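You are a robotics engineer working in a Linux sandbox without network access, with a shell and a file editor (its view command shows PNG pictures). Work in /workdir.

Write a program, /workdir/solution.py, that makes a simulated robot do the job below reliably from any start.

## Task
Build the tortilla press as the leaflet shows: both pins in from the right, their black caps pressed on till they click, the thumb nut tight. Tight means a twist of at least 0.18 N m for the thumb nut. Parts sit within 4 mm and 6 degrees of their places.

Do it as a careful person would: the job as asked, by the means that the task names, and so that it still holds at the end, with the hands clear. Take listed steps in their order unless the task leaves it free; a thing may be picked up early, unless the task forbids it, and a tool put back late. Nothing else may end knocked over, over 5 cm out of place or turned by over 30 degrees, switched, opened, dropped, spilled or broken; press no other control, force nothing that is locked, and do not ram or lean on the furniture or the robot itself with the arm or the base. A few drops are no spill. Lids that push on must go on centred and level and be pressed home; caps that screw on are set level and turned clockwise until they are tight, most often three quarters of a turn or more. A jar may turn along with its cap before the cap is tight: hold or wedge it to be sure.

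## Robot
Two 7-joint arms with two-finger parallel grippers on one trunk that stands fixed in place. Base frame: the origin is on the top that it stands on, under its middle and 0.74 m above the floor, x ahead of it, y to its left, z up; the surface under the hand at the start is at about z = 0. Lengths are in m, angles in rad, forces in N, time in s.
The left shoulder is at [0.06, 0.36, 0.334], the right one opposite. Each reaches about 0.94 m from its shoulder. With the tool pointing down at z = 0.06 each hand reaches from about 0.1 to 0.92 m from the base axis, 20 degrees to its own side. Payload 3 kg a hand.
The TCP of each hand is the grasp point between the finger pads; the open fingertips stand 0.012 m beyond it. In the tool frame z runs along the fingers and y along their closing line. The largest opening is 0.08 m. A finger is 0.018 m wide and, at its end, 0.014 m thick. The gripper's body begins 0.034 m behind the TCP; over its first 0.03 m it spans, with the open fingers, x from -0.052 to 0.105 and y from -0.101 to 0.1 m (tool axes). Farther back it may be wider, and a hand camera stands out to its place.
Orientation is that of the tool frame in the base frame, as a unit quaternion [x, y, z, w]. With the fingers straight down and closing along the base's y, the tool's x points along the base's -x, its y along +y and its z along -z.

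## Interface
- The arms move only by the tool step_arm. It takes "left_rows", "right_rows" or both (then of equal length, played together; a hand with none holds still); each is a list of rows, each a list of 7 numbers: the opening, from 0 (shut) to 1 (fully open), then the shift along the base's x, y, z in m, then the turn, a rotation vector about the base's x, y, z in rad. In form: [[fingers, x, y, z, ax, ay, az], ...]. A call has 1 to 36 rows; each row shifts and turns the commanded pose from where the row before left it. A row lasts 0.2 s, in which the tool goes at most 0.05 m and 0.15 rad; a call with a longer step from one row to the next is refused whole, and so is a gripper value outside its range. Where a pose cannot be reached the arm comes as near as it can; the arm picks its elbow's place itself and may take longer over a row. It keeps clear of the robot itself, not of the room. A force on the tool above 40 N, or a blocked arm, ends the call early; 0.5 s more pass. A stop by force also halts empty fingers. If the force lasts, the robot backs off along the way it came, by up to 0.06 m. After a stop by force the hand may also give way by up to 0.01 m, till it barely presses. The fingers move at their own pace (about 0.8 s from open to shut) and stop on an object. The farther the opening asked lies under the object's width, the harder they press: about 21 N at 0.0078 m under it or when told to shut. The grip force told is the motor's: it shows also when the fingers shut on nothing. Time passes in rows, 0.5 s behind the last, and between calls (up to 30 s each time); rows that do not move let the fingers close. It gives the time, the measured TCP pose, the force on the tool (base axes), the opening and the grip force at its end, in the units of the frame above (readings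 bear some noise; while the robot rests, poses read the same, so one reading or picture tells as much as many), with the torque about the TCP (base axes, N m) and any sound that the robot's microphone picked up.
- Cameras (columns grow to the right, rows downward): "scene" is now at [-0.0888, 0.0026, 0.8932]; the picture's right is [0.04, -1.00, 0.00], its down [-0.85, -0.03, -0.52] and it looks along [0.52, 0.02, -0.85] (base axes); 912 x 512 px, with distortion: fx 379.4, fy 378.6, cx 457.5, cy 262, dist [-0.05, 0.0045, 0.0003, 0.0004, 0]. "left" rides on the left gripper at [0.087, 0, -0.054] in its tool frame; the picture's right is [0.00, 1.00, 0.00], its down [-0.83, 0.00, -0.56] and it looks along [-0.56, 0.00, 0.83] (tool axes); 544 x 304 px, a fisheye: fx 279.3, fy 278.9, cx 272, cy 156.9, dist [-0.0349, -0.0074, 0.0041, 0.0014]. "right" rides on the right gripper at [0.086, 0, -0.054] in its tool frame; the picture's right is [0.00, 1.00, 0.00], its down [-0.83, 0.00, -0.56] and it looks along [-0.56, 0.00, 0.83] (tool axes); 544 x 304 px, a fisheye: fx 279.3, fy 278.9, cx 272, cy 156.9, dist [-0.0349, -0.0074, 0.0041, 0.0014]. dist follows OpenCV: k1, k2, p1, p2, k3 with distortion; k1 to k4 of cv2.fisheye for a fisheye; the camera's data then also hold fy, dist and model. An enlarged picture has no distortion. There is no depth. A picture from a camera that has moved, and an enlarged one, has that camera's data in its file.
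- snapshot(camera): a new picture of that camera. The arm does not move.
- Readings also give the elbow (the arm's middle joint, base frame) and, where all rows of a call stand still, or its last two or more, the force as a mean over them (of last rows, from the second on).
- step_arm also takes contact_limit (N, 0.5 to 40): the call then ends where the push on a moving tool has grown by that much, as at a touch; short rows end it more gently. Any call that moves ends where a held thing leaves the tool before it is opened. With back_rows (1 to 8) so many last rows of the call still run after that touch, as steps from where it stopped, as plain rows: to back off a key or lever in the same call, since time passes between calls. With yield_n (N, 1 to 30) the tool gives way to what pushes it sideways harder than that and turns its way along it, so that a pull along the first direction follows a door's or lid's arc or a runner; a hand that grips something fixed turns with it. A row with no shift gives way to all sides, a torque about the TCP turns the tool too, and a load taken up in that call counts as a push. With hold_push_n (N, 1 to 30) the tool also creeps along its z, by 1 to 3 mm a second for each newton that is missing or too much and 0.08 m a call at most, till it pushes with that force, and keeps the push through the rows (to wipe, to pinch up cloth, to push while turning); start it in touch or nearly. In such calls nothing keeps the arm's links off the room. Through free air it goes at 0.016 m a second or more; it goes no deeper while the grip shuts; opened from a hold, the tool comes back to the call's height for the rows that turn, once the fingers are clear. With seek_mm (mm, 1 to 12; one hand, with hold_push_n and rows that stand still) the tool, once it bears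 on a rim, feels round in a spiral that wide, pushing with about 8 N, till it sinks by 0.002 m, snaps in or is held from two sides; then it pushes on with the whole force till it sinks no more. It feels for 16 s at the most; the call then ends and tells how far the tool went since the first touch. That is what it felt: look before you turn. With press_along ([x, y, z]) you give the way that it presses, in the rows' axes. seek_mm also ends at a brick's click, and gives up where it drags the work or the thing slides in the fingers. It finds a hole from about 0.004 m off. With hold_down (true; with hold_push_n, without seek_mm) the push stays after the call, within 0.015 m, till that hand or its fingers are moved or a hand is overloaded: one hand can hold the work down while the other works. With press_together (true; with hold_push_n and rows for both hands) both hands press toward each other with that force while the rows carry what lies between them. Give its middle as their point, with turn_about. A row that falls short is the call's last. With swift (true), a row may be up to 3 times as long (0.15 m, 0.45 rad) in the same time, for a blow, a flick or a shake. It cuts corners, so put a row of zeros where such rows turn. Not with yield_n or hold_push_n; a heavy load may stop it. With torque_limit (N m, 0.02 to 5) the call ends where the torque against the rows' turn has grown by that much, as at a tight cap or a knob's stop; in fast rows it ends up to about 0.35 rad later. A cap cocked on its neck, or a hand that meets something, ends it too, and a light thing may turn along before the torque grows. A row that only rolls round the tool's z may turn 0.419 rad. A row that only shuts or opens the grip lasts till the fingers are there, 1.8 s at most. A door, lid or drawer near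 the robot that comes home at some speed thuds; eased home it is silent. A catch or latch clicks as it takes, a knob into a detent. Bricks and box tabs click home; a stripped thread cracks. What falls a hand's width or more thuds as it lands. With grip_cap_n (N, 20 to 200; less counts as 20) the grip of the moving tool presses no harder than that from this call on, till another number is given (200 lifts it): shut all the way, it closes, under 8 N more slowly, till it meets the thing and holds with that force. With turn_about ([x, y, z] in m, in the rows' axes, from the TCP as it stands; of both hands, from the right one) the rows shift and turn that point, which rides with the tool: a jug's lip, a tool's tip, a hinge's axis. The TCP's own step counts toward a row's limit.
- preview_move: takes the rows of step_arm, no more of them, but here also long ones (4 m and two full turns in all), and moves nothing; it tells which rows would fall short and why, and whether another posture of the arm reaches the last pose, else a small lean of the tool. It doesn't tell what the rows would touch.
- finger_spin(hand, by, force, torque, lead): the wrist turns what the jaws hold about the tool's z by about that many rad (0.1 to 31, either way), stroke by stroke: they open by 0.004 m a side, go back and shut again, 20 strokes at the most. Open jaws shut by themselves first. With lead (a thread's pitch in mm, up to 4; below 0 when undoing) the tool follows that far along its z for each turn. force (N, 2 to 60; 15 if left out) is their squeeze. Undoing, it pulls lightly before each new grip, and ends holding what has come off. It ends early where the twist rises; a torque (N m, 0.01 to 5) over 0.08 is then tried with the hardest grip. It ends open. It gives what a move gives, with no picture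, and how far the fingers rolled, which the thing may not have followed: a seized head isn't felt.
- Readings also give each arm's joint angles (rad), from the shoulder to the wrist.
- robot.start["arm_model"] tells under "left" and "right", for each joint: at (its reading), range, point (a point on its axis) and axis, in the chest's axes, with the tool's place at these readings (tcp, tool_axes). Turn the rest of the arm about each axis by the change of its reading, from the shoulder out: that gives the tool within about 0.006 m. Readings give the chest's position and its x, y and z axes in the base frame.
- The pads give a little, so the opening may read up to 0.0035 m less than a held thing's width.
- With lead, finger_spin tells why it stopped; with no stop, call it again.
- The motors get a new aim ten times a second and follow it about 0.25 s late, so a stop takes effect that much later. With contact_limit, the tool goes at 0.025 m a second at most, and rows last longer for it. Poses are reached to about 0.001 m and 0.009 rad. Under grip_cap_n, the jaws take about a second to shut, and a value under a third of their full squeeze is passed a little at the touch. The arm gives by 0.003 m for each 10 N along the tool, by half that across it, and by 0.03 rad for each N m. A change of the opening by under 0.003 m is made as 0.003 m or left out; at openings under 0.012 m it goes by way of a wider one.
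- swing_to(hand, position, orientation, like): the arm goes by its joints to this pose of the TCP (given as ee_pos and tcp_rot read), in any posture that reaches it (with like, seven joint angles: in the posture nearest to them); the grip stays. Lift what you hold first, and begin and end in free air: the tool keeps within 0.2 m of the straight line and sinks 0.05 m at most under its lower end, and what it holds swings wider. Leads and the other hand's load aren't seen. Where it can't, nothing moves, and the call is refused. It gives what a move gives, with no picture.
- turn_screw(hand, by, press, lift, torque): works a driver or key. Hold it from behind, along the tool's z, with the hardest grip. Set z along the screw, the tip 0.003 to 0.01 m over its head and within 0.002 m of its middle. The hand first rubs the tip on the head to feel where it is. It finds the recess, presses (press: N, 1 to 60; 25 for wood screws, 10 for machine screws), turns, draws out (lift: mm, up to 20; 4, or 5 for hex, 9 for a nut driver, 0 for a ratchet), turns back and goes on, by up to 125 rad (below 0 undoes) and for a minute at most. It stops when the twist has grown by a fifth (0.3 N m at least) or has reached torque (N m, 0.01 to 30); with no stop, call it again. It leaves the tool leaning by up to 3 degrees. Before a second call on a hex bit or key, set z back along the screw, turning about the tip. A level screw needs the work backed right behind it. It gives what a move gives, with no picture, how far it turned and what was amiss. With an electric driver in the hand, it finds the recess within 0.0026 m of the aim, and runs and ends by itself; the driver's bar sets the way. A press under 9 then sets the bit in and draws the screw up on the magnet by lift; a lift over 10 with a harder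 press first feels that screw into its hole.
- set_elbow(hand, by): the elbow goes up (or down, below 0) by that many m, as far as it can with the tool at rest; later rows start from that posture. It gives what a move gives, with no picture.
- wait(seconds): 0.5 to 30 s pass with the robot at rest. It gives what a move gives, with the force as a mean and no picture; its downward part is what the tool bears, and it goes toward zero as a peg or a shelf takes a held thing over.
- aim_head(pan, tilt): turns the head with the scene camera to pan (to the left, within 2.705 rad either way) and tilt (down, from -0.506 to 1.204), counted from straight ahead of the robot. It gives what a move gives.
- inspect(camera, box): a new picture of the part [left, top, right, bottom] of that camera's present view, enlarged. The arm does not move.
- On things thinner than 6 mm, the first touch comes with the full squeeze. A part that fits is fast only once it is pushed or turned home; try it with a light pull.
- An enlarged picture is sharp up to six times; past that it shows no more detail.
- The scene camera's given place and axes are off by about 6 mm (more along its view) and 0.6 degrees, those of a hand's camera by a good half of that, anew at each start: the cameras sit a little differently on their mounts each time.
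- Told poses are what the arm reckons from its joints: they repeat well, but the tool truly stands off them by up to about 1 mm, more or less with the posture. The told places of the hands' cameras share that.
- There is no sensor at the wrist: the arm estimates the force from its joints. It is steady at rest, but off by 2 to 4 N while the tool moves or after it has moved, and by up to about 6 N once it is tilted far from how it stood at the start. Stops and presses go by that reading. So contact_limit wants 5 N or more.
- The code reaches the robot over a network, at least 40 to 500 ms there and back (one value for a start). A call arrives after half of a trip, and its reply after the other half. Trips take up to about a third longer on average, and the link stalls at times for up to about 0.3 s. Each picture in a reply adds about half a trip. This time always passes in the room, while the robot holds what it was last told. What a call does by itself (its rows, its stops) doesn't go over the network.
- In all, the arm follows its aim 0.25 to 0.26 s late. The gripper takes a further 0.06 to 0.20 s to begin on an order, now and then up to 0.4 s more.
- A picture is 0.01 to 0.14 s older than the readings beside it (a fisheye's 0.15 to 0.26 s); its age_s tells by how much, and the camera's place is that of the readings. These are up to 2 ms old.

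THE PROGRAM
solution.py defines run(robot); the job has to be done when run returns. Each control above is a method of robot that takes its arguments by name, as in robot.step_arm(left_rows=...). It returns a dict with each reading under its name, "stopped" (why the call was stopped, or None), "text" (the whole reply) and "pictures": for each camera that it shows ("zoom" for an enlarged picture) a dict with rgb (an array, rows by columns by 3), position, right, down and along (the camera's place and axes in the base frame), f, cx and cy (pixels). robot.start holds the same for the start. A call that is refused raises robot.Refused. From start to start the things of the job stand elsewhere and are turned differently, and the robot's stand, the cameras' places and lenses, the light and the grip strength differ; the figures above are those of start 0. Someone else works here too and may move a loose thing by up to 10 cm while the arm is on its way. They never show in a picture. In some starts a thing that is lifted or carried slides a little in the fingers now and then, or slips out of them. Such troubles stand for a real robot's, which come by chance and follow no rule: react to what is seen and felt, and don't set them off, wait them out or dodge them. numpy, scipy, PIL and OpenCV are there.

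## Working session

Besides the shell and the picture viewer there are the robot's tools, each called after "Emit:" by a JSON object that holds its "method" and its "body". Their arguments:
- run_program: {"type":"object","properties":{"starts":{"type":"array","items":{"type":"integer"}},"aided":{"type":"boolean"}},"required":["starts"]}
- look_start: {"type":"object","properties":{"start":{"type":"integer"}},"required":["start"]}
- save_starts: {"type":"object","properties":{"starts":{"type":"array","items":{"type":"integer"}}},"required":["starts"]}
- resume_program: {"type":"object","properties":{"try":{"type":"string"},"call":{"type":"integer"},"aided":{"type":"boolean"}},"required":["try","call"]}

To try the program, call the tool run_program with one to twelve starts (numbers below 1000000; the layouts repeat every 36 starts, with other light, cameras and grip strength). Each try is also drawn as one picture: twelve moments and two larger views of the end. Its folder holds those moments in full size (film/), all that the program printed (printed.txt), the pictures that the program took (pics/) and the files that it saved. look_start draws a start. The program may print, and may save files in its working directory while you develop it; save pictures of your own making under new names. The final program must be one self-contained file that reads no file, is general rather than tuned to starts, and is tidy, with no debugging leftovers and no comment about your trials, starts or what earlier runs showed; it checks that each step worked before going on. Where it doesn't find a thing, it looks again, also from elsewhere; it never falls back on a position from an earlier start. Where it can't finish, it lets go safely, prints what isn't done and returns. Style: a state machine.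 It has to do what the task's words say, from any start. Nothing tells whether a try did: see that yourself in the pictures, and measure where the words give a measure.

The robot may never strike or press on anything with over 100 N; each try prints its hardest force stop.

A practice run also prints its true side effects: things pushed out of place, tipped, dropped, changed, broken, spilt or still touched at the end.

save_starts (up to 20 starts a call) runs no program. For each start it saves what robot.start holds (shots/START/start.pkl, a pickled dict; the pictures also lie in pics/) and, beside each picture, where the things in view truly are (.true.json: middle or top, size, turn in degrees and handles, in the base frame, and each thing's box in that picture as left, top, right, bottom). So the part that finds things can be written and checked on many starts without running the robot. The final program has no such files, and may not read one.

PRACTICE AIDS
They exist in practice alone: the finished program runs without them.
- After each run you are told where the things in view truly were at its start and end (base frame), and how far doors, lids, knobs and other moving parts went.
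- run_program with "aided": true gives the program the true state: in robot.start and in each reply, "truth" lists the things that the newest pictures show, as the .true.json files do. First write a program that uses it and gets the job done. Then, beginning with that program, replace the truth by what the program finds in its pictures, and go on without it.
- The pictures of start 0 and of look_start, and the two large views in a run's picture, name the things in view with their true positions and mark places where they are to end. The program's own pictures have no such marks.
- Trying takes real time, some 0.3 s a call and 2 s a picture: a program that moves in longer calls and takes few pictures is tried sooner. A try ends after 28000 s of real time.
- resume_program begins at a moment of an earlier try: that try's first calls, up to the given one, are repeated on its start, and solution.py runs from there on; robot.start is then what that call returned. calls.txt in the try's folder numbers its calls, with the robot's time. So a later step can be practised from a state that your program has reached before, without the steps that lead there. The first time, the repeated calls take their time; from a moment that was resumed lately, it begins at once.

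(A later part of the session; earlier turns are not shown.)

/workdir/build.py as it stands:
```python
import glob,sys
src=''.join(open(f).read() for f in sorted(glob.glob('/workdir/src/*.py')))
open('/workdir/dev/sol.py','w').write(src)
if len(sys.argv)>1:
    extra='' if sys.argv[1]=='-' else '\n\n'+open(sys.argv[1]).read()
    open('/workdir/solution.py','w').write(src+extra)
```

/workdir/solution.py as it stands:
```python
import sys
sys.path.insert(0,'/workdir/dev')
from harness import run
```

```bash
cd /workdir && cat src/70_grasps.py src/80_survey.py
```

```text
# ---------------------------------------------------------------- planning how to take and to place

PAD_MIDDLE = 3.5 * MM
PAD = np.mgrid[-7.5:8, 0:1, -3.5:11].reshape(3, -1).T * MM
HAND_CORNERS = np.concatenate(HAND.hulls + [FINGER.hulls[0] * (1, 0, 1)])
HAND_PROBES = np.concatenate(HAND.hulls + [HAND.skin[::17, 0]])
FINGER_PROBES = np.concatenate(FINGER.hulls)
LENS = 0.087, 0, -0.054
HOVER = 60 * MM
RISE = 40 * MM
GOOD_GAP = 18 * MM
LAY_BY_COST = 1.5

Grasp = namedtuple('Grasp', 'tool width cost family')
Visit = namedtuple('Visit', 'cost tool opening empty loaded')
Plan = namedtuple('Plan', 'cost arm grasp origin pick site place')


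class Site(namedtuple('Site', 'pose way run tilt', defaults=(-Z, 4 * MM, 92 * DEG))):
    """Where a thing is taken or put: it comes in along `way` over the last `run`,
    and the hand may lean by `tilt` at the most."""

    @property
    def entry(self):
        return frame(-self.way * self.run)

    @property
    def above(self):
        return frame(Z * RISE) @ self.entry

    def mouth(self, kind):
        """Where the thing's leading end is as it begins to go in."""
        lead = (kind.corners @ self.pose[:3, :3].T @ self.way).max()
        return self.pose[:3, 3] + self.way * (lead - self.run)


def backed(tool, length):
    """The tool pose drawn back along the fingers."""
    return tool @ frame(-Z * length)


def tool_axes(closing, approach):
    return np.array([np.cross(closing, approach), closing, approach]).T


@cache
def grasps_of(kind):
    """Every way to take such a thing: the tool's pose in its frame, its width there, and a demerit."""
    grasps = []
    for number, hold in enumerate(kind.holds):
        signs = (1,) if kind.turned or len(kind.twins) > 1 and not hold.axis[2] else (1, -1)
        pitches = (0,) if kind.turned and hold.axis[2] else range(0, 360, 10)
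        length = np.linalg.norm(hold.slide)
        slides = np.linspace(-1, 1, 2 * int(np.ceil(length / (12 * MM))) + 1) * (length > 0)
        for sign, pitch, slide, depth in itertools.product(signs, pitches, slides, np.arange(0, 10, 1.5) * MM):
            closing = sign * hold.axis
            approach = turn(closing * pitch * DEG) @ (-X if closing[2] else -Z)
            tool = frame(hold.aim + slide * hold.slide - (PAD_MIDDLE + depth) * approach, tool_axes(closing, approach))
            touch = PAD[hold.covers(apply(tool, PAD))]
            span = np.linalg.norm(np.ptp(touch, axis=0)) if len(touch) else 0
            if span > 6.5 * MM:
                crowding = max(1 - kind.shape.solids.distances(apply(tool, [LENS])).min() / (30 * MM), 0)
                cost = 2 * max(1 - span / (15 * MM), 0) + depth / (16 * MM) + slide ** 2 * length / (50 * MM)
                cost += 3 * crowding
                grasps.append(Grasp(tool, hold.width, cost, (number, sign, pitch, round(slide * length / 0.03))))
    tools, solids = np.array([grasp.tool for grasp in grasps]), kind.shape.solids
    clear = HAND.cloud.gaps(tools, solids, GOOD_GAP) > 4 * MM
    for finger in range(2):
        poses = np.array([grasp.tool @ finger_poses(grasp.width + 2 * MM)[finger] for grasp in grasps])
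        clear &= FINGER.cloud.gaps(poses, solids, MM) > 0.5 * MM
    return [grasp for grasp, ok in zip(grasps, clear) if ok]


def presses_of(kind):
    """Ways to set the edge of the shut fingertips against the upper end of a turned thing."""
    end = frame(Z * kind.corners[:, 2].max())
    return [Grasp(end @ frame(rotation=tool_axes(side * Y, turn(Y * lean * DEG) @ X)) @ placed(-9 * side, 0, -12),
                  0.0, abs(lean - 30) / 20, (lean, side)) for lean in (20, 30, 40, 50) for side in (1, -1)]


def least_gaps(shape, paths, solids):
    """For each of several paths (columns) the least room round the shape at any of their poses (rows)."""
    paths = np.array(paths)
    return shape.cloud.gaps(paths.reshape(-1, 4, 4), solids, GOOD_GAP).reshape(paths.shape[:2]).min(0)


class Field:
    """Rough distances to some solids, laid out round a point for quick lookups."""

    PITCH, SIZE = 3 * MM, np.array([150, 150, 100])

    def __init__(self, solids, point):
        self.low = np.r_[point[:2] - self.PITCH * self.SIZE[:2] / 2, -2 * self.PITCH]
        self.distances = np.full(self.SIZE, GOOD_GAP, np.float32)
        for i, (pose, half) in enumerate(zip(solids.poses, solids.halves)):
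            reach = np.abs(pose[:3, :3]) @ half + GOOD_GAP
            box = tuple(slice(a, b + 1) for a, b in zip(*self.cells(pose[:3, 3] + np.array([-reach, reach]))))
            points = np.moveaxis(np.mgrid[box], 0, -1) * self.PITCH + self.low
            near = solids.pick([i]).distances(points.reshape(-1, 3)).reshape(points.shape[:3])
            self.distances[box] = np.minimum(self.distances[box], near)

    def cells(self, points):
        return np.clip((points - self.low) / self.PITCH + 0.5, 0, self.SIZE - 1).astype(np.int32)

    def gaps(self, poses, probes):
        """The least distance of the probes (shared, or a set for each pose) at each pose."""
        cells = self.cells(probes @ poses[:, :3, :3].transpose(0, 2, 1) + poses[:, None, :3, 3])
        return self.distances[cells[..., 0], cells[..., 1], cells[..., 2]].min(1)


class Access:
    """How a hand can stand at a site, for each grasp (rows) and each equal turn of the thing (columns).

    The other arm counts as parked unless its solids are given; `leeway` is taken off the room that is asked for."""

    def __init__(self, cell, thing, site, grasps, beside=None, leeway=0.0):
        self.cell, self.site, self.grasps, self.beside, self.leeway = cell, site, grasps, beside, leeway
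        self.room, self.mouth = cell.world.obstacles(thing), site.mouth(thing.kind)
        self.turns = thing.kind.levelled(site.pose) @ thing.kind.symmetries
        self.holds = np.array([grasp.tool for grasp in grasps])
        self.visits, self.refusals = {}, Counter()

    @cached_property
    def leans(self):
        """What the lean of the hand costs; infinite where it's too much or the hand is under the table."""
        heights = (self.turns[:, 2] @ self.holds).reshape(-1, 4)
        tilts = np.arccos(np.clip(-heights[:, 2], -1, 1))
        lowest = (heights[:, :3] @ HAND_CORNERS.T).min(1) + heights[:, 3]
        possible = (tilts < self.site.tilt) & (lowest > 0.5 * MM - self.leeway)
        return np.where(possible, 0.7 * tilts ** 2 + 2 * np.abs(heights[:, 1]), np.inf).reshape(len(self.holds), -1)

    @cached_property
    def hopes(self):
        """Rough costs: those of the lean and of the room round the hand."""
        field = Field(Solids.join([self.room] + [arm.model.column for arm in self.cell.arms]), self.site.pose[:3, 3])
        hopes = self.leans.copy()
        for index, grasp in enumerate(self.grasps):
            possible = np.isfinite(hopes[index])
            if possible.any():
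                tools = self.turns[possible] @ grasp.tool
                fingers = np.concatenate([apply(pose, FINGER_PROBES) for pose in finger_poses(grasp.width + 4 * MM)])
                palm = field.gaps(tools, HAND_PROBES)
                free = (palm > -self.leeway) & (field.gaps(tools, fingers) > -MM - self.leeway)
                hopes[index, possible] += np.where(free, self.palm_cost(palm), np.inf)
        return hopes

    @staticmethod
    def palm_cost(gaps):
        return 1.2 * (1 - gaps / GOOD_GAP) + 1.5 * np.maximum(1 - gaps / (6 * MM), 0)

    def visit(self, arm, index):
        """The best way for this arm to stand there with that grasp, or None."""
        family = arm, self.grasps[index].family
        if (arm, index) not in self.visits and self.refusals[family] < 4:
            tools, costs, openings = self.fitting(arm, index)
            visit = self.visits[arm, index] = self.reaching(arm, tools, costs, openings) if len(tools) else None
            self.refusals[family] += 0 if visit else 2 if len(tools) else 0.5
        return self.visits.get((arm, index))

    def best(self, arm):
        """The best way for this arm to stand there with any of the grasps, or None."""
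        visits = [visit._replace(cost=visit.cost + grasp.cost) for index, grasp in enumerate(self.grasps)
                  for visit in [self.visit(arm, index)] if visit]
        return min(visits, key=lambda visit: visit.cost, default=None)

    def obstacles(self, arm):
        return Solids.join([self.room, self.beside or arm.other.parked])

    def fitting(self, arm, index):
        """The tool poses for that grasp in which the hand has room to come and go, their costs and openings."""
        grasp, site = self.grasps[index], self.site
        chosen = np.argsort(self.hopes[index])[:min(np.isfinite(self.hopes[index]).sum(), 24)]
        chosen = chosen[arm.model.may_reach(self.turns[chosen] @ grasp.tool)]
        tools, costs = self.turns[chosen] @ grasp.tool, self.leans[index, chosen]
        solids = Solids.join([self.obstacles(arm), arm.model.column])
        empty = [backed(tools, HOVER * share) for share in (0, 0.2, 0.5, 1)]
        loaded = [(frame() + site.entry) / 2 @ tools, site.entry @ tools,
                  (site.entry + site.above) / 2 @ tools, site.above @ tools]
        palm = least_gaps(HAND, empty + loaded, solids)
        shut = least_gaps(FINGER, [path @ finger for path in loaded for finger in finger_poses(grasp.width)], solids)
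        openings = grasp.width + np.array([16, 10, 6]) * MM * (grasp.width > 0)
        gaps = np.array([least_gaps(FINGER, [path @ finger for path in empty[:3] for finger in finger_poses(opening)],
                                    solids) for opening in openings])
        free = (np.minimum(gaps, shut) > 0.8 * MM - self.leeway) & (palm > 1.8 * MM - self.leeway)
        tight = np.where(free, np.maximum(1 - gaps / (4 * MM), 0), np.inf) + [[0], [0.2], [0.6]]
        keep = free.any(0)
        return tools[keep], (costs + self.palm_cost(palm) + tight.min(0))[keep], openings[tight.argmin(0)][keep]

    def reaching(self, arm, tools, costs, openings):
        """The best of the tool poses that the arm can reach and come to, or None."""
        room, above = self.obstacles(arm), self.site.above @ tools
        postures, strains = arm.postures(tools, room)
        ends = []
        for poses in (backed(tools, HOVER), above):
            end, reached = arm.model.solve(poses, postures, 8)
            strains = np.maximum(strains, np.where(reached, arm.strain(end, room), np.inf))
            ends.append(end)
        costs = costs + strains + [not arm.camera.sees(pose, self.mouth, room) for pose in above]
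        best = costs.argmin()
        if np.isinf(costs[best]):
            return None
        return Visit(costs[best], tools[best], openings[best], ends[0][best], ends[1][best])


def plan_transfer(start, end):
    """The best grasp that serves at both sites, or None."""
    grasps, best, found = start.grasps, None, 0
    hopes = [grasp.cost for grasp in grasps] + start.hopes.min(1) + end.hopes.min(1)
    arms = start.cell.arms_for((start.site.pose + end.site.pose)[:3, 3] / 2)
    for index in np.argsort(hopes):
        if np.isinf(hopes[index]) or best and (found > 8 or hopes[index] > best.cost - 0.5):
            break
        for arm in arms:
            pick = start.visit(arm, index)
            place = pick and end.visit(arm, index)
            if place:
                plan = Plan(grasps[index].cost + pick.cost + place.cost, arm, grasps[index],
                            start.site, pick, end.site, place)
                best, found = min(best or plan, plan, key=lambda p: p.cost), found + 1
                if plan.cost < hopes[index] + 1.5:
                    break
    return best


def free_spots(world, thing, radius):
    """Level places with room for a thing of that radius: on each surface the best toward either side."""
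    others = [other for other in world.things if other is not thing]
    rims = np.concatenate([apply(other.pose, other.shape.edges[:, 0]) for other in others])
    skin = np.concatenate([apply(other.pose, other.shape.skin[:, 0]) for other in others])
    grid = np.mgrid[0.34:0.7:0.005, -0.3:0.3:0.005, 0:1].reshape(3, -1).T
    solids = Solids.join([other.solids for other in others])
    tops = solids.poses[:, 2, 3] + solids.halves[:, 2]
    covered = (np.abs(solids.local(grid)[..., :2]) < solids.halves[:, None, :2]).all(2)
    firm = (solids.poses[:, 2, 2] > 0.999) & (solids.halves[:, :2].min(1) > 14.5 * MM)
    grid[:, 2] = (covered * (tops * firm)[:, None]).max(0)
    for seat in world.seats(TALL_POST) + world.seats(DOWEL):
        grid = grid[np.linalg.norm(grid[:, :2] - seat[:2, 3], axis=1) > 0.04]
    spots = {}
    for level in np.unique(grid[grid[:, 2] < 0.08, 2]):
        points = grid[grid[:, 2] == level]
        rim, wall = (cKDTree(things[:, :2]).query(points[:, :2])[0]
                     for things in (rims[rims[:, 2] > level - MM], skin[skin[:, 2] > level + 2 * MM]))
        for side in (-1, 1):
            merits = np.minimum(wall, 0.07) - 0.3 * np.linalg.norm(points[:, :2] - (0.5, 0.2 * side), axis=1)
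            merits[(rim < min(radius + 4 * MM, 0.05)) | (wall < radius + 12 * MM)] = -np.inf
            if np.isfinite(merits.max()):
                spots[level, merits.argmax()] = points[merits.argmax()]
    return list(spots.values())


def lay_bys(world, thing):
    """Sites where the thing could be put down for a while."""
    kind = thing.kind
    for up in kind.rests:
        rolls = kind.turned and not up[2]
        radius = np.linalg.norm(np.cross(kind.corners, up), axis=1).max() + 15 * MM * rolls
        for spot in free_spots(world, thing, radius):
            if np.linalg.norm(spot[:2] - thing.position[:2]) > 20 * MM:
                for yaw in (0,) if kind.turned and up[2] else (0, 90, 180, 270):
                    yield Site(kind.resting(up, spot, yaw * DEG))


def grasps_for(thing):
    """The grasps of its kind; for an angular thing that leans, also those that take it as if it lay flat."""
    grasps, up = grasps_of(thing.kind), thing.pose[2, :3]
    face = np.round(up / np.abs(up).max() * 0.6)
    if thing.kind.turned or not 8 * DEG < angle_between(face, up) < 30 * DEG:
        return grasps
    flat = frame(rotation=turn_onto(face, up))
    return grasps + [Grasp(flat @ tool, width + 3 * MM, cost + 2, (family, 'askew')) for tool, width, cost, family in grasps]


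def origin_of(world, thing):
    """The site where a thing lies; out of a seat it has to be drawn some way."""
    seats = world.seats(thing.kind) + [world.base.pose @ step.seat for step in STEPS if step.kind is thing.kind]
    seated = any(np.linalg.norm(seat[:3, 3] - thing.position) < 20 * MM for seat in seats)
    return Site(thing.pose, run=22 * MM) if seated else Site(thing.pose)


def plan_move(cell, thing, site, beside=None):
    """How to bring the thing to the site, or else to a lay-by from where it's easier; None if there's no way."""
    grasps = grasps_for(thing)
    demerits = np.array([grasp.cost for grasp in grasps])
    start, end = Access(cell, thing, origin_of(cell.world, thing), grasps), Access(cell, thing, site, grasps, beside)
    best = plan_transfer(start, end)
    if best and best.cost < 3 * LAY_BY_COST:
        return best

    def hope(stop):
        return sum((demerits + stop.leans.min(1) + access.hopes.min(1)).min() for access in (start, end))

    stops = [Access(cell, thing, lay_by, grasps) for lay_by in lay_bys(cell.world, thing)]
    found = 0
    for stop in sorted(stops, key=hope):
        if found > 3 or hope(stop) + LAY_BY_COST >= (best.cost if best else np.inf):
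            break
        first = plan_transfer(start, stop)
        second = first and plan_transfer(stop, end)
        if first:
            cost = max(first.cost, second.cost) + 0.3 * min(first.cost, second.cost) if second else first.cost + 50
            plan = first._replace(cost=cost + LAY_BY_COST)
            best, found = min(best or plan, plan, key=lambda p: p.cost), found + bool(second)
    return best


# ---------------------------------------------------------------- surveying the table

def blocks(*bounds):
    """Boxes from their bounds in mm."""
    shape = Shape(1000)
    for xs, ys, zs in bounds:
        shape.box(xs, ys, zs)
    return shape.solids


ENVELOPE = blocks(((-400, 1300), (-900, 900), (-50, 0)), ((-400, 1300), (548, 700), (0, 1500)),
                  ((-400, 1300), (-900, -510), (0, 300)), ((-130, 50), (-50, 50), (0, 1000)))
UNSEEN_PARTS = blocks(((280, 900), (-500, 540), (0, 125)))
UNSEEN_STAND = blocks(((80, 380), (-260, 310), (0, 270)))
OVERVIEWS = [((0.5, 0.17), 0, 0.29), ((0.46, 0.13), -90 * DEG, 0.29)]


def patch(centre, half, heights=(0, 0.04)):
    """The corners of a level box."""
    return np.array([(centre[0] + a * half[0], centre[1] + b * half[1], z)
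                     for a in (-1, 1) for b in (-1, 1) for z in heights])


def scene_views(cell, low=TABLE[0], high=TABLE[1]):
    """Enlarged pictures of the scene camera that cover that part of the table."""
    counts = np.ceil(np.subtract(high, low) / (0.24, 0.35))
    size = np.subtract(high, low) / counts
    views = [cell.look(cell.head, np.eye(4), patch(low + size * (i + 0.5, j + 0.5), size / 2 + 0.015), cell.head_stance)
             for i in range(int(counts[0])) for j in range(int(counts[1]))]
    return [view for view in views if view]


def standpoint():
    return Estimate(shift=0.5 * MM, rotation=0.03 * DEG)


def survey(cell):
    """Find the press base, calibrate the cameras on it, and find what stays put; gives the views taken."""
    world = cell.world
    world.room = Solids.join([ENVELOPE, UNSEEN_PARTS, UNSEEN_STAND])
    for arm in cell.arms:
        arm.park()
    world.things = []
    views = scene_views(cell)
    base = sight_base(views, (0.3, -0.25), (0.72, 0.25))
    if not base:
        raise Trouble('the press base is not to be seen')
    calibrate(views, [base], [2, 2, 1.5, 1], [(views[0], base.pose)])
    take_white(views, base)
    world.things.append(base)
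    unseen = [UNSEEN_STAND] * len(Search(world, views, (0.1, -0.25), (0.45, 0.25)).find([LEAFLET]))
    world.room = Solids.join([ENVELOPE, UNSEEN_PARTS, *unseen])
    tiles, sightings = [], []
    for arm in cell.arms:
        for (x, y), heading, range_ in OVERVIEWS:
            arm.stand_to_see(np.array([x, base.position[1] + y * arm.side, 0.13]), range_, heading * arm.side, 20 * DEG)
            stance = standpoint()
            view = arm.look(patch(base.position, (0.14, 0.1), [0.032]), stance)
            seen = view and sight_base([view], base.position[:2] - 0.04, base.position[:2] + 0.04)
            if seen:
                sightings.append((view, seen.pose))
            tiles += [arm.look(patch((x, base.position[1] + y * arm.side), (0.115, 0.115)), stance)
                      for x in (0.27, 0.46, 0.66) for y in (0.19, 0.39)]
        arm.park()
    if len({id(view.mount) for view, _ in sightings}) < len(cell.arms):
        raise Trouble('a hand camera does not see the press base')
    views += [view for view, _ in sightings]
    calibrate(views, [base], [2, 2, 1.5, 1], sightings)
    take_white(views, base)
    views += [view for view in tiles if view]
    world.room = Solids.join([ENVELOPE, *unseen])
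    Search(world, views).find([PIN_BOARD, POST_BOARD])
    calibrate(views, [thing for thing in world.things if thing.kind is not LEAFLET], [3, 2, 1.5, 1])
    return views


def blind_spot(world, views, low, high):
    """The middle of the part of the table that the views show least well."""
    xs, ys = (np.arange(a, b, 0.02) for a, b in zip(low, high))
    points = np.stack(np.meshgrid(xs, ys, [0.015]), -1).reshape(-1, 3)
    screen, seen = world.solids(), {}
    for view in views:
        seen[id(view.stance)] = seen.get(id(view.stance), False) | in_sight(view, points, screen)
    lack = 0.5 ** sum(seen.values()) * (screen.distances(points + 0.03 * Z).min(0) > 0)
    for stand in world.all(LEAFLET):
        lack *= stand.solids.distances(points).min(0) > 0.016
    lack *= np.hypot(points[:, 0] - 0.06, np.abs(points[:, 1]) - 0.36) > 0.12
    nearness = np.exp(-((points[:, None] - points[None]) ** 2).sum(2) / 0.08 ** 2)
    return points[(nearness @ lack * (lack > 0)).argmax()]


def hunt(cell, kinds, views, low=TABLE[0], high=TABLE[1], looks=6):
    """Search the views for these things, and take more views while some are missing; gives those."""
    missing = Search(cell.world, views, low, high).find(kinds)
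    for look in range(looks):
        if not missing:
            break
        spot = blind_spot(cell.world, views, low, high)
        arm = cell.arms_for(spot)[0]
        arm.other.park()
        arm.stand_to_see(spot, 0.32, look * 135 * DEG, 15 * DEG)
        view = arm.look(patch(spot, (0.11, 0.11)), standpoint())
        views = views + [view] * bool(view)
        missing = Search(cell.world, views, np.maximum(spot[:2] - 0.13, low), np.minimum(spot[:2] + 0.13, high)).find(missing)
    return missing


def seek(cell, kinds, spot, reach):
    """Look afresh for things that were last known near the spot; gives those that aren't found."""
    low, high = np.maximum(spot[:2] - reach, TABLE[0]), np.minimum(spot[:2] + reach, TABLE[1])
    spot = np.r_[(low + high) / 2, 0.02]
    half = (high - low) / 2 + 0.6 * max(kind.radius for kind in kinds)
    arm, views = cell.arms_for(spot)[0], []
    arm.other.park()
    for heading in (0, -100 * DEG * arm.side):
        arm.stand_to_see(spot, 0.2 + half.max(), heading, 25 * DEG)
        views.append(arm.look(patch(spot, half), standpoint()))
    arm.park()
    views.append(cell.look(cell.head, np.eye(4), patch(spot, half), cell.head_stance))
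    return Search(cell.world, [view for view in views if view], low, high).find(kinds)
```

```bash
cd /workdir && cat src/85_sight.py src/90_job.py
```

```text
# ---------------------------------------------------------------- close looks

PLAIN = 0.5


def around(points, margin):
    return np.concatenate([points + margin * side * axis for side in (-1, 1) for axis in (X, Y, Z)])


def confirm(thing, views, screen, reaches):
    """Fit a thing within what is believed of it; gives how well the views then bear it out."""
    fit([Match(view, thing) for view in views], [thing], screen, np.array(reaches) * MM)
    edges, colour, _ = support(thing, views, screen)
    thing.score = edges * min(1, 0.5 + colour)
    return thing.score


def resight(world, thing, views):
    """Bring a loose thing's pose up to date from close views; tells whether it's still about there."""
    kind, screen = thing.kind, world.solids(thing)
    guesses = [thing.pose] + [thing.pose @ alike for alike in kind.lookalikes if kind.radius < 0.04 or kind is LEVER]
    fits = []
    for guess, reaches in [(thing.pose, [1.5, 1, 0.7])] + [(guess, [5, 4, 3, 2, 1.5, 1]) for guess in guesses]:
        free = Thing(kind, guess).believe(0.6 * reaches[0] * MM, min(15 * DEG, 1.2 * reaches[0] * MM / kind.radius))
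        confirm(free, views, screen, reaches)
        rest = Thing(kind, world.at_rest(free, 3 * MM, thing))
        if rest.pose is not free.pose:
            rest.believe((3 * MM, 3 * MM, 0.2 * MM), (0.05 * DEG, 0.05 * DEG, 5 * DEG))
            rest.score = confirm(rest, views, screen, reaches[-4:]) + 0.05
        fits += [free, rest]
    best = max(fits, key=lambda fitted: fitted.score)
    if best.score > PLAIN:
        thing.pose, thing.score = kind.matched(best.pose, thing.pose), best.score
    return best.score > PLAIN


def sight_load(arm, view):
    """Bring up to date how the load sits in the fingers; tells whether the view shows it there."""
    thing, tool = arm.load.thing, arm.pose
    screen = arm.cell.world.solids(thing)

    def fitted(slip, loose, reaches):
        aside, down, pitch = slip
        pivot = tool @ frame((aside, 0, PAD_MIDDLE + down), turn(Y * pitch)) @ frame(-Z * PAD_MIDDLE)
        guess = Thing(thing.kind, pivot @ arm.load.grasp)
        guess.believe(np.array([loose, 0.3, loose]) * MM, np.array([0.4, 1.5 * loose, 0.6]) * DEG, tool[:3, :3])
        confirm(guess, [view], screen, reaches)
        return guess

    best = fitted((0, 0, 0), 0.25, [1.5, 1, 0.7, 0.5])
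    best.score += 0.05
    for slip in itertools.product((0, 5 * MM), (0, 4 * MM, 9 * MM), np.array([0, 12, -12, 30, -30]) * DEG):
        best = max(best, fitted(slip, 3 if any(slip) else 1.5, [3, 2, 1.5, 1, 0.7, 0.5]), key=lambda guess: guess.score)
        if best.score > 0.62:
            break
    if best.score > PLAIN:
        thing.pose, thing.score = best.pose, best.score
        arm.load = Load(thing, inverse(tool) @ best.pose)
    return best.score > PLAIN


def witness(cell):
    """A picture of the whole press by the scene camera."""
    corners = apply(cell.world.base.pose, patch((0, 0), (0.15, 0.13), (0, 0.14)))
    return cell.look(cell.head, np.eye(4), corners, Estimate(shift=0.6 * MM, rotation=LOCKED))


def register(world, views, head, arm=None):
    """Set the press, with all that is built into it, where a hand's views and the scene camera's show it;
    gives how well they do. The load of the arm, if one is given, is fitted along with it."""
    base = world.base
    base.move_to(BASE.resting(Z, base.position * (1, 1, 0), np.arctan2(*base.pose[1::-1, 0])))
    base.believe(np.array([2, 2, 0.5]) * MM, np.array([0.05, 0.05, 0.6]) * DEG)
    matches = [Match(view, thing) for thing in world.press for view in (*views, head)]
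    loads = [arm.load.thing] if arm else []
    for load in loads:
        load.believe(np.array([0.7, 0.2, 0.3]) * MM, np.array([0.2, 0.3, 0.3]) * DEG, arm.pose[:3, :3])
    fit(matches + [Match(view, load) for load in loads for view in (views[-1], head)], [base, head.stance, *loads],
        world.solids(*world.press, *loads), np.array([4, 3, 2, 1.5, 1, 0.7]) * MM)
    for load in loads:
        arm.load = Load(load, inverse(arm.pose) @ load.pose)
    shares = np.array([edges_found(thing, view, world.solids(thing), 0.8 * MM) for view, thing in matches])
    return (shares[:, 0].sum() + 6) / (shares[:, 1].sum() + 10)


# ---------------------------------------------------------------- the job

ENTRY_GAP = 4 * MM
SEATED = 3.5 * MM
TOUCH = 8
SEATING_PUSH = 12
CAP_PUSH = 32
NUT_TWIST = 0.18
NUT_LEAD = 1.25 * MM
NUT_TRAVEL = 7.5 * MM
NUT_HOLD = 7.3 * MM
NUT_OPENING = 42 * MM
SWEEP = 50 * DEG
ATTEMPTS = 8
PINS = LONG_PIN, SHORT_PIN
PARTS = [*PINS, TALL_POST, TALL_POST, PLATE, LEVER, BLOCK, GRIP, NUT, SHORT_POST, SHORT_POST, CAP, CAP, DOWEL, DOWEL]


class Job:
    """The state machine. Each state is a method that returns the next one."""

    def __init__(self, robot):
        self.cell = Cell(robot)
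        self.world = self.cell.world
        self.built, self.troubles = {}, Counter()
        self.part = self.plan = self.bracing = self.beside = None
        self.direct = False

    def run(self):
        state = self.survey_table
        while state:
            state = self.advance(state)

    def advance(self, state):
        try:
            return state()
        except Trouble as trouble:
            print('Trouble:', trouble)
            self.troubles[len(self.built)] += 1
            if state == self.give_up:
                return None
            return self.give_up if self.troubles[len(self.built)] > ATTEMPTS else self.recover

    @property
    def step(self):
        return STEPS[len(self.built)]

    @property
    def arm(self):
        return self.plan.arm

    def loose(self):
        """The parts that would serve for the present step."""
        return [thing for thing in self.world.all(self.step.kind) if thing not in self.built.values()]

    def seat(self, step):
        """The step's site with the part all the way in, following the part that it goes into."""
        base = self.world.base.pose
        site = Site(base @ step.seat, base[:3, :3] @ step.way, step.run + ENTRY_GAP, (3 if step.kind is NUT else 92) * DEG)
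        if step.anchor:
            meant = base @ STEPS_BY_NAME[step.anchor].seat
            mouth = site.mouth(step.kind)
            shift = apply(self.built[step.anchor].pose @ inverse(meant), mouth) - mouth
            site = site._replace(pose=shifted(site.pose, shift - site.way * (shift @ site.way)))
        return site

    def goal(self):
        """The site where the fingers are to let go of the present part."""
        site, short = self.seat(self.step), self.step.short
        return site._replace(pose=shifted(site.pose, -site.way * short), run=site.run - short)

    # -------- finding and taking a part

    def survey_table(self):
        hunt(self.cell, PARTS, survey(self.cell))
        for thing in self.world.things:
            if thing.kind.holds:
                thing.pose = self.world.at_rest(thing, 3 * MM)
        return self.choose

    def choose(self):
        if len(self.built) == len(STEPS):
            return self.finish
        loose = self.loose()
        site, self.beside = self.goal(), None
        if self.step.kind is CAP:
            left, self.bracing = self.cell.left, self.behind(self.cell.left, self.built[self.step.anchor], ENTRY_GAP)
            self.beside = left.solids_at(self.bracing.empty, self.bracing.tool, 0)
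        plans = [(plan, thing) for thing in ([self.part] if self.part in loose else loose)
                 for plan in [plan_move(self.cell, thing, site, self.beside)] if plan]
        if not plans:
            raise Trouble(f'no way to take the {self.step.name}')
        self.plan, self.part = min(plans, key=lambda pair: pair[0].cost)
        self.direct = self.plan.site is site
        return self.approach

    def approach(self):
        """Come over the part and look at it from two heights."""
        arm, part, pick = self.arm, self.part, self.plan.pick
        arm.other.park()
        arm.grip(pick.opening)
        arm.travel(pick.empty, backed(pick.tool, HOVER))
        planned, stance, views = self.plan.origin.pose, Estimate(), []
        for height in (HOVER, HOVER / 2):
            if views:
                arm.exits = [arm.aim]
                arm.go(backed(part.pose @ inverse(planned) @ pick.tool, height))
            views.append(arm.look(around(part.corners, 8 * MM), stance))
            if not resight(self.world, part, views):
                raise Trouble(f'the {self.step.name} is not where it was')
            change = step_between(planned, part.pose)
            if np.linalg.norm(change[:3]) > 4 * MM or np.linalg.norm(change[3:]) > 7 * DEG:
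                arm.withdraw()
                return self.choose
        return self.grasp

    def grasp(self):
        arm, part, plan = self.arm, self.part, self.plan
        tool = part.pose @ inverse(plan.origin.pose) @ plan.pick.tool
        if distance(arm.aim, backed(tool, HOVER / 2)) > MM:
            arm.go(backed(tool, HOVER / 2))
        if arm.move(tool, contact_limit=TOUCH, settle=3) and distance(arm.pose, tool) > 2.5 * MM:
            raise Trouble(f'the hand met something on its way to the {self.step.name}')
        arm.grip(0)
        if not -4 * MM < arm.width - plan.grasp.width < 3 * MM:
            raise Trouble(f'the fingers did not get hold of the {self.step.name}')
        off_centre = (inverse(arm.pose) @ tool)[1, 3]
        arm.load = Load(part, frame(-Y * off_centre) @ inverse(arm.pose) @ part.pose)
        arm.exits = [plan.origin.above @ arm.aim]
        arm.withdraw()
        return self.carry

    # -------- putting it in

    def look_at_load(self, mouth=None):
        """Check how the part sits in the fingers; gives the hand's view, which also takes in the mouth."""
        arm, part = self.arm, self.part
        points = part.corners if mouth is None else np.r_[part.corners, around(mouth[None], 45 * MM)]
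        view = arm.look(around(points, 5 * MM))
        if not sight_load(arm, view):
            raise Trouble(f'the {self.step.name} is not seen in the fingers')
        return view

    def carry(self):
        arm, part = self.arm, self.part
        self.look_at_load()
        site = self.goal() if self.direct else self.plan.site
        held = Grasp(inverse(arm.load.grasp), self.plan.grasp.width, 0, None)
        place = Access(self.cell, part, site, [held], self.beside if self.direct else None, 2 * MM).best(arm)
        if not place:
            raise Trouble(f'the {self.step.name} cannot be put in as it is held')
        self.plan = self.plan._replace(site=site, place=place)
        arm.travel(place.loaded, site.above @ place.tool)
        return self.lay_down if not self.direct else self.brace if self.beside else self.line_up

    def tool_for(self, site):
        """The pose of the tool in which its load is at the site."""
        return self.part.kind.matched(site.pose, self.part.pose) @ inverse(self.arm.load.grasp)

    def lay_down(self):
        arm, site = self.arm, self.plan.site
        self.look_at_load()
        tool, arm.exits = self.tool_for(site), [arm.aim]
        arm.go(site.entry @ tool)
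        arm.move(shifted(tool, -Z * 0.5 * MM), contact_limit=TOUCH, settle=2)
        self.let_go()
        return self.choose

    def line_up(self):
        """Bring the part before its hole, measuring it against the press."""
        arm, step, views = self.arm, self.step, []
        arm.exits = [arm.aim]
        for _ in range(3):
            views = views[:1] + [self.look_at_load(self.goal().mouth(step.kind))]
            head = witness(self.cell)
            if register(self.world, views, head, arm if step.kind is LEVER else None) < PLAIN:
                raise Trouble('the press is not where it was')
            if step.anchor:
                self.confirm_built(step.anchor, [*views, head])
            views[-1].screen = Solids.join([views[-1].screen, self.part.solids])
            site = self.goal()
            tool = site.entry @ self.tool_for(site)
            change = distance(arm.aim, tool)
            if change > 0.3 * MM:
                arm.go(tool)
            if change < 1.5 * MM:
                break
        self.plan = self.plan._replace(site=site)
        return self.insert

    def confirm_built(self, name, views):
        """Fit a part that should be in its place, within the play that it has there; gives how well the views show it."""
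        step, part = STEPS_BY_NAME[name], self.built.get(name, self.part)
        screen, seat, fits = self.world.solids(part), self.seat(step), []
        across = np.cross(seat.way, X)
        for shift in np.array([0 * X, -2 * seat.way, 2 * seat.way, -4 * seat.way, 3 * X, -3 * X, 3 * across, -3 * across]):
            guess = Thing(part.kind, shifted(seat.pose, shift * MM))
            guess.believe(np.array([1, 1, 0.4]) * MM, np.array([0.4, 0.4, 1.5]) * DEG)
            guess.score = confirm(guess, views, screen, [3, 2, 1.5, 1, 0.7]) - 0.015 * np.linalg.norm(shift)
            fits.append(guess)
            if guess.score > SURE:
                break
        best = max(fits, key=lambda guess: guess.score)
        part.pose = best.pose if best.score > PLAIN else seat.pose
        return best.score

    def still_to_go(self):
        site = self.plan.site
        return (site.pose[:3, 3] - self.part.position) @ site.way

    def insert(self):
        arm, site, kind = self.arm, self.plan.site, self.step.kind
        arm.exits.insert(0, arm.aim)
        self.cell.sounds = ''
        home = shifted(arm.aim, site.way * (self.still_to_go() + 0.5 * MM))
        arm.move(home, 5 * MM, 2, contact_limit=TOUCH)
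        if self.still_to_go() > SEATED and site.way[2] < -0.9:
            arm.feel_in(site.way, SEATING_PUSH)
        elif self.still_to_go() > SEATED:
            arm.go(shifted(arm.aim, -site.way * ENTRY_GAP))
            arm.move(home, 5 * MM, 2, contact_limit=TOUCH)
        if self.still_to_go() > SEATED:
            raise Trouble(f'the {self.step.name} does not go in')
        if kind in (CAP, NUT):
            return self.press_cap if kind is CAP else self.screw_nut
        if kind is GRIP:
            self.centre_lever()
        self.let_go()
        return self.push_pin if kind in PINS else self.verify

    def centre_lever(self):
        """The lever and its posts have play: lead its end to its proper place by the part on its stud."""
        arm, lever = self.arm, self.built['lever']
        shift = ((self.world.base.pose @ self.step.seat)[:3, 3] - self.part.position) * (1, 1, 0)
        if np.linalg.norm(shift) > MM:
            arm.move(shifted(arm.aim, shift), 2 * MM, 2, contact_limit=TOUCH)
            lever.pose = self.world.base.pose @ STEPS_BY_NAME['lever'].seat

    def let_go(self):
        arm = self.arm
        arm.load, arm.exits = None, [backed(arm.aim, HOVER)]
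        arm.grip(self.plan.place.opening)
        arm.withdraw()

    # -------- pins, caps and the nut

    def behind(self, arm, thing, run, pose=None):
        """How the arm can set its shut fingertips against the end of a pin or a cap, coming from `run` away."""
        pose = thing.pose if pose is None else pose
        visit = Access(self.cell, thing, Site(pose, -pose[:3, 2], run), presses_of(thing.kind)).best(arm)
        if not visit:
            raise Trouble(f'the {arm.name} hand cannot get behind the {thing.kind.name}')
        return visit

    def come_behind(self, arm, visit, back):
        """Shut the fingers and bring them to that shift from where they are to press."""
        arm.grip(0)
        arm.travel(visit.loaded, shifted(visit.tool, back + RISE * Z))
        arm.exits = [arm.aim]
        arm.go(shifted(visit.tool, back))

    def push_pin(self):
        arm, pin, seat = self.arm, self.part, self.seat(self.step)
        run = (seat.pose[:3, 3] - pin.position) @ seat.way + 2 * ENTRY_GAP
        visit = self.behind(arm, pin, run, seat.pose)
        self.come_behind(arm, visit, -seat.way * run)
        arm.move(shifted(visit.tool, seat.way * 2 * MM), pace=5 * MM, contact_limit=TOUCH, settle=2)
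        arm.exits = [backed(shifted(arm.aim, -seat.way * 10 * MM), HOVER / 2)]
        arm.withdraw()
        return self.verify

    def brace(self):
        """Set the left fingertips against the head of the pin."""
        arm, way = self.cell.left, self.seat(self.step).way
        self.come_behind(arm, self.bracing, way * ENTRY_GAP)
        arm.exits = [shifted(arm.aim, way * ENTRY_GAP + RISE * Z)]
        arm.go(self.bracing.tool, settle=2)
        return self.line_up

    def press_cap(self):
        """Squeeze cap and pin between the hands, little by little, until the cap snaps on."""
        cell, way, strokes = self.cell, self.plan.site.way, 0
        while 'snap' not in cell.sounds and -self.arm.force @ way < CAP_PUSH and strokes < 12:
            cell.squeeze(way * 2 * MM)
            strokes += 1
        cell.squeeze(-way * (2 * strokes + 1) * MM)
        cell.left.withdraw()
        if 'snap' not in cell.sounds:
            raise Trouble(f'the {self.step.name} does not click')
        self.let_go()
        return self.verify

    def over_stud(self):
        """The upright tool pose for the nut in its seat, closing across the lever, with the most room to roll."""
        arm, seat = self.arm, self.world.base.pose @ self.step.seat
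        tools = np.array([shifted(seat @ twin @ spin(Y, np.pi), NUT_HOLD * Z) for twin in (np.eye(4), HALF_TURNS[2])])
        postures, reached = arm.model.solve(tools, [arm.posture] * 2)
        return tools[np.where(reached, np.abs(postures[:, 6] - arm.model.middle[6]), np.inf).argmin()]

    def stroke(self, tool, start, end):
        """Take hold of the nut, roll it clockwise and let go; gives the twist that the fingers bore at the end."""
        arm = self.arm
        arm.go(tool @ spin(Z, start), settle=0)
        arm.grip(0)
        if arm.width < NUT.holds[0].width - 3 * MM or arm.move(tool @ spin(Z, end), settle=2):
            raise Trouble('the thumb nut has left the fingers')
        twist = arm.twist
        arm.grip(NUT_OPENING)
        return twist - arm.twist

    def screw_nut(self):
        """Start the nut on its thread, and run it most of the way down in long strokes."""
        arm, nut = self.arm, self.part
        room = arm.model.high[6] - arm.posture[6] - 0.25
        arm.move(nudged(arm.aim, np.r_[0, 0, -0.5 * MM, -Z * min(room, 2 * SWEEP)]))
        arm.load, arm.exits = None, [backed(arm.aim, HOVER)]
        arm.grip(NUT_OPENING)
        tool = self.over_stud()
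        nut.pose = self.world.base.pose @ self.step.seat
        for height in np.arange(NUT_TRAVEL, NUT_LEAD, -NUT_LEAD * SWEEP / np.pi):
            self.stroke(backed(tool, height), -SWEEP, SWEEP)
        return self.tighten_nut

    def tighten_nut(self):
        """Go on in short strokes, by turns to either side, till the nut has borne the twist more than once."""
        tool, twists = self.over_stud(), np.zeros(0)
        while (twists > NUT_TWIST + 0.02).sum() < 3 and (twists > NUT_TWIST / 2).sum() < 14 and len(twists) < 60:
            end = (SWEEP if len(twists) % 2 else -0.2 * SWEEP) - 7 * DEG * (len(twists) // 2 % 4)
            twists = np.r_[twists, self.stroke(tool, end - (20 if twists.max(initial=0) > NUT_TWIST / 2 else 35) * DEG, end)]
        print('twists', twists.round(2))
        if twists.max() < NUT_TWIST:
            raise Trouble('the thumb nut does not get tight')
        return self.centre_nut

    def centre_nut(self):
        """The lever and its posts have play: set them right by closing on the nut, lengthwise and crosswise."""
        arm, tool = self.arm, self.over_stud()
        for angle in np.sign(arm.model.middle[6] - arm.model.solve(tool, arm.posture)[0][0, 6]) * np.pi / 2, 0:
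            arm.go(tool @ spin(Z, angle))
            arm.grip(0)
            arm.grip(NUT_OPENING)
        arm.withdraw()
        return self.verify

    # -------- checking

    def verify(self):
        arm, part, step = self.arm, self.part, self.step
        part.pose = self.seat(step).pose
        view, head = arm.look(around(part.corners, 35 * MM)), witness(self.cell)
        register(self.world, [view], head)
        if step.anchor:
            self.confirm_built(step.anchor, [view, head])
        score = self.confirm_built(step.name, [view, head])
        off, askew = part.kind.misfit(part.pose, self.world.base.pose @ step.seat)
        if score < PLAIN or off > SEATED or askew > 4 * DEG:
            raise Trouble(f'the {step.name} is not in its place')
        self.built[step.name] = part
        self.world.base.riders.append(part)
        return self.choose

    def finish(self):
        for arm in self.cell.arms:
            arm.park()

    # -------- when something has gone wrong

    def recover(self):
        """Get the hands into free air, and go on from what they still hold."""
        for arm in self.cell.arms:
            if arm.load and arm.width < self.plan.grasp.width - 5 * MM:
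                arm.load = None
            if self.plan and arm is self.arm and not arm.load and arm.opening == 0 and arm.width > 2 * MM:
                arm.grip(arm.width + 8 * MM)
            arm.withdraw()
        if not self.world.all(PIN_BOARD):
            return self.survey_table
        return self.carry if self.plan and self.arm.load else self.search

    def search(self):
        """Look for the present part afresh: round where it was last known, then all over the table."""
        world, kind = self.world, self.step.kind
        lost = [self.part] if self.part in self.loose() else self.loose()
        self.part = None
        for thing in lost:
            world.things.remove(thing)
            if seek(self.cell, [kind], thing.position, 0.05):
                seek(self.cell, [kind], thing.position, 0.15)
        if not self.loose():
            for arm in self.cell.arms:
                arm.park()
            hunt(self.cell, [kind], scene_views(self.cell))
        return self.choose

    def give_up(self):
        print('Not done:', ', '.join(step.name for step in STEPS[len(self.built):]))


def run(robot):
    Job(robot).run()
```

```bash
cd /workdir && ls dev exp && cat cfg.py && cat dev/harness.py 2>/dev/null | head -200; ls *.py dev/*.py | head -80
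```

```text
dev:
__pycache__
at.py
both.sh
cfg.json
data.py
dv.py
fake.py
harness.py
meas.py
meas2.py
sol.py
t1.py
t10.py
t11.py
t12.py
t13.py
t14.py
t15.py
t16.py
t17.py
t18.py
t19.py
t2.py
t20.py
t3.py
t4.py
t5.py
t6.py
t7.py
t8.py
t9.py
worlds
xl.py

exp:
e1.py
e2.py
n1.py
n2.py
p1.py
s1.py
s2.py
s3.py
import sys,json,subprocess
subprocess.run(['python3','/workdir/build.py'])
c={}
for a in sys.argv[1:]:
    k,v=a.split('=',1); c[k]=v.split(',') if k=='stop' else v
if 'ck' in c:
    import glob; r,n=c['ck'].split('/')[:2]; f=sorted(glob.glob(f'/workdir/runs/{r}*/ck/{int(n):04}_{c.pop("at","")}*'),key=lambda f:__import__('os').path.getmtime(f)); c['ck']=f[0]; print(f)
json.dump(c,open('/workdir/dev/cfg.json','w'))
open('/workdir/solution.py','w').write("import sys\nsys.path.insert(0,'/workdir/dev')\nfrom harness import run\n")
"""Development wrapper: logs calls and fits, saves checkpoints. solution.py: from harness import run"""
import sys, os, json, pickle, time, traceback
sys.path.insert(0,'/workdir/dev')
import sol; from sol import *
from dv import overlay
np.set_printoptions(precision=2,suppress=True,linewidth=200)
CFG=json.load(open('/workdir/dev/cfg.json'))
LOG=None; T0=time.time()
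def log(*a):
    if LOG: print(*a,file=LOG,flush=True)
    else: print(*a)
def mm(v): return (np.asarray(v)*1000).round(1)
def show(d): return f'{mm(d[:3])} {(np.asarray(d[3:])/DEG).round(1)}'
class Proxy:
    def __init__(s,robot,n=0): s.robot,s.n,s.start,s.Refused=robot,n,robot.start,robot.Refused
    def __getattr__(s,name):
        def call(**k):
            s.n+=1
            try: r=getattr(s.robot,name)(**k)
            except s.Refused as e: log(f'  #{s.n} {name} REFUSED {e}'); raise
            if name!='inspect':
                o={a:b for a,b in k.items() if not a.endswith('rows') and a not in('like','orientation','position','hand')}
                for h in('left','right'):
                    if k.get('hand')==h or h+'_rows' in k:
                        rows=np.array(k.get(h+'_rows',[[0]*7])); m=f"{len(rows)}r {mm(rows[:,1:4].sum(0))}" if h+'_rows' in k else name
                        log(f"  #{s.n} t{r['t']:.0f} {h[0]} {m} {o or ''} -> {mm(r[h+'_ee_pos'])} F{np.round(r[h+'_ft_force'],1)} w{r[h+'_gripper_width']*1000:.1f}"+(f" G{r[h+'_grasp_force']:.0f}" if r[h+'_grasp_force']>3 else ''),'STOP' if r['stopped'] else '')
                odd=[l for l in r['text'].split('\n') if l.strip() and not l.startswith(('left_','right_','t:','chest','head')) and 'joints allow' not in l]
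                if odd: log('     ',' | '.join(odd).replace("; the commanded pose now lies on the row's line, as far along as the tool got",'').replace('the force on the tool changed by as much as was asked','touch')[:500])
            return r
        return call
KNOWN={'stopped','text','t','pictures','truth','chest position','chest axes','head pan, tilt'}
GLOB={id(v):k for k,v in vars(sol).items() if isinstance(v,Kind)}; GLOB.update({id(v.shape):k+'.shape' for k,v in vars(sol).items() if isinstance(v,Kind)})
class P(pickle.Pickler):
    def persistent_id(s,o): return 'robot' if isinstance(o,Proxy) else GLOB.get(id(o))
class U(pickle.Unpickler):
    robot=None
    def persistent_load(s,k): return s.robot if k=='robot' else eval(k,vars(sol))
def load(path,robot=None):
    u=U(open(path,'rb')); u.robot=robot; return u.load()
def save(obj,path): P(open(path,'wb')).dump(obj)
ROBOT=None; N=[0]
def picture(tag,view,bodies,screen):
    N[0]+=1; os.makedirs('ov',exist_ok=True)
    cv2.imwrite(f'ov/{ROBOT.n if ROBOT else 0:04}_{tag}.jpg',overlay(view,bodies,screen)[...,::-1])
def wrap():
    r0,s0,g0,c0,p0=sol.resight,sol.sight_load,sol.register,sol.confirm,sol.plan_move
    def keep(tag,*a):
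        if CFG.get('keep'): os.makedirs('fits',exist_ok=True); save(a,f'fits/{ROBOT.n:04}_{tag}.pkl')
    def resight(world,thing,views):
        keep('see',world,thing,views); b=thing.pose; ok=r0(world,thing,views)
        log(f'   resight {thing.kind.name} {ok} {thing.score:.2f} d',show(step_between(b,thing.pose)),'at',mm(thing.position),thing.pose[:3,2].round(2)); picture('see',views[-1],[thing],world.solids(thing)); return ok
    def sight_load(arm,view):
        keep('load',arm,view); b=arm.load.grasp; ok=s0(arm,view); t=arm.load.thing
        log(f'   load {ok} {t.score:.2f} d',show(step_between(b,arm.load.grasp))); picture('load',view,[t],arm.cell.world.solids(t)); return ok
    def register(world,views,head,arm=None):
        keep('reg',world,views,head,arm); b=world.base.pose; s=g0(world,views,head,arm)
        sh=lambda v:'%.0f/%.0f'%tuple(np.sum([edges_found(t,v,world.solids(t),.8*MM) for t in world.press],0))
        log(f'   register {s:.2f} {sh(views[-1])} {sh(head)} d',show(step_between(b,world.base.pose)),'at',mm(world.base.position),'head',mm(head.stance.position))
        for v,t in((views[-1],'reg'),(head,'head')): picture(t,v,world.press,Solids.join([v.screen,world.solids(*world.press)]))
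        return s
    b0=sol.Job.confirm_built
    def confirm_built(job,name,views):
        keep('conf',job,name,views); s=b0(job,name,views); t=job.built.get(name,job.part); screen=job.world.solids(t); nom=job.world.base.pose@STEPS_BY_NAME[name].seat
        log(f'   confirm {name} {s:.2f}',*['%.2f/%.2f/%.1f'%support(t,[v],screen) for v in views[-2:]],'off',show(step_between(t.kind.matched(nom,t.pose),t.pose))); picture('conf',views[-2:][0],[t],screen)
        return s
    sol.Job.confirm_built=confirm_built
    def plan_move(cell,thing,site,*a):
        t=time.time(); p=p0(cell,thing,site,*a); tilt=lambda v:int(np.degrees(np.arccos(np.clip(-v.tool[2,2],-1,1)))+.5)
        log(f'   plan {thing.kind.name} {mm(thing.position)} {time.time()-t:.0f}s',p and f'{p.arm.name} {p.cost:.1f} g {p.grasp.cost:.1f} {p.grasp.family} pick {p.pick.cost:.1f}/{tilt(p.pick)} place {p.place.cost:.1f}/{tilt(p.place)} {"" if p.site is site else mm(p.site.pose[:3,3])}'); return p
    sol.resight,sol.sight_load,sol.register,sol.plan_move=resight,sight_load,register,plan_move
    f0=sol.Search.find
    def find(self,kinds):
        n=len(self.world.things); t=time.time(); m=f0(self,kinds)
        if len(kinds)<4: keep('find',self.world,self.views,self.low,self.high,kinds,n)
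        log(f'   find {time.time()-t:.0f}s',' | '.join(f'{t.kind.name} {t.score:.2f} {(t.position*1000).round().astype(int)}' for t in self.world.things[n:]),'MISSING' if m else '',[k.name for k in m] or '')
        if len(kinds)<4 and kinds[0].holds: [picture(f'find{i}',v,self.world.things[n:],Solids()) for i,v in enumerate(self.views[-3:])]
        return m
    sol.Search.find=find
def upgrade(job):
    for a in job.cell.arms: a.__dict__.setdefault('exits',[]); a.model.middle=(a.model.low+a.model.high)/2
    job.cell.__dict__.setdefault('sounds',''); job.cell.__dict__.setdefault('random',np.random.default_rng(0))
    for k in ('beside',): job.__dict__.setdefault(k,None)
def run(robot):
    global LOG,ROBOT
    LOG=open('log.txt','w'); wrap(); ROBOT=robot=Proxy(robot); os.makedirs('ck',exist_ok=True)
    sol.print=lambda *a:(log('PRINT',*a),print(*a))
    if 'arm_model' not in robot.start or robot.start['t']>0:
        robot.n=int(os.path.basename(CFG['ck']).split('_')[0]); job,name=load(CFG['ck'],robot); state=getattr(job,CFG.get('state') or name); upgrade(job)
    else: job=Job(robot); state=job.survey_table
    nt=0
    try:
        if CFG.get('exp'):
            g=dict(globals(),job=job,robot=robot); exec(open(CFG['exp']).read(),g); return
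        while state:
            name=state.__name__; st=STEPS[len(job.built)].name if len(job.built)<len(STEPS) else 'end'
            log(f'== #{robot.n} {name} [{st}] real {time.time()-T0:.0f} cpu {time.process_time():.0f}')
            save((job,name),f'ck/{robot.n:04}_{name}.pkl')
            if CFG.get('stop')==[st,name]: break
            t0=job.troubles.total()
            state=job.advance(state)
            nt+=job.troubles.total()-t0
            if nt>int(CFG.get('maxt',99)): break
    except Exception:
        log(traceback.format_exc()); print(traceback.format_exc()[-300:])
    log(f'== #{robot.n} end real {time.time()-T0:.0f} cpu {time.process_time():.0f}')
build.py
cfg.py
dev/at.py
dev/data.py
dev/dv.py
dev/fake.py
dev/harness.py
dev/meas.py
dev/meas2.py
dev/sol.py
dev/t1.py
dev/t10.py
dev/t11.py
dev/t12.py
dev/t13.py
dev/t14.py
dev/t15.py
dev/t16.py
dev/t17.py
dev/t18.py
dev/t19.py
dev/t2.py
dev/t20.py
dev/t3.py
dev/t4.py
dev/t5.py
dev/t6.py
dev/t7.py
dev/t8.py
dev/t9.py
dev/xl.py
mont.py
ov.py
solution.py
tr.py
```

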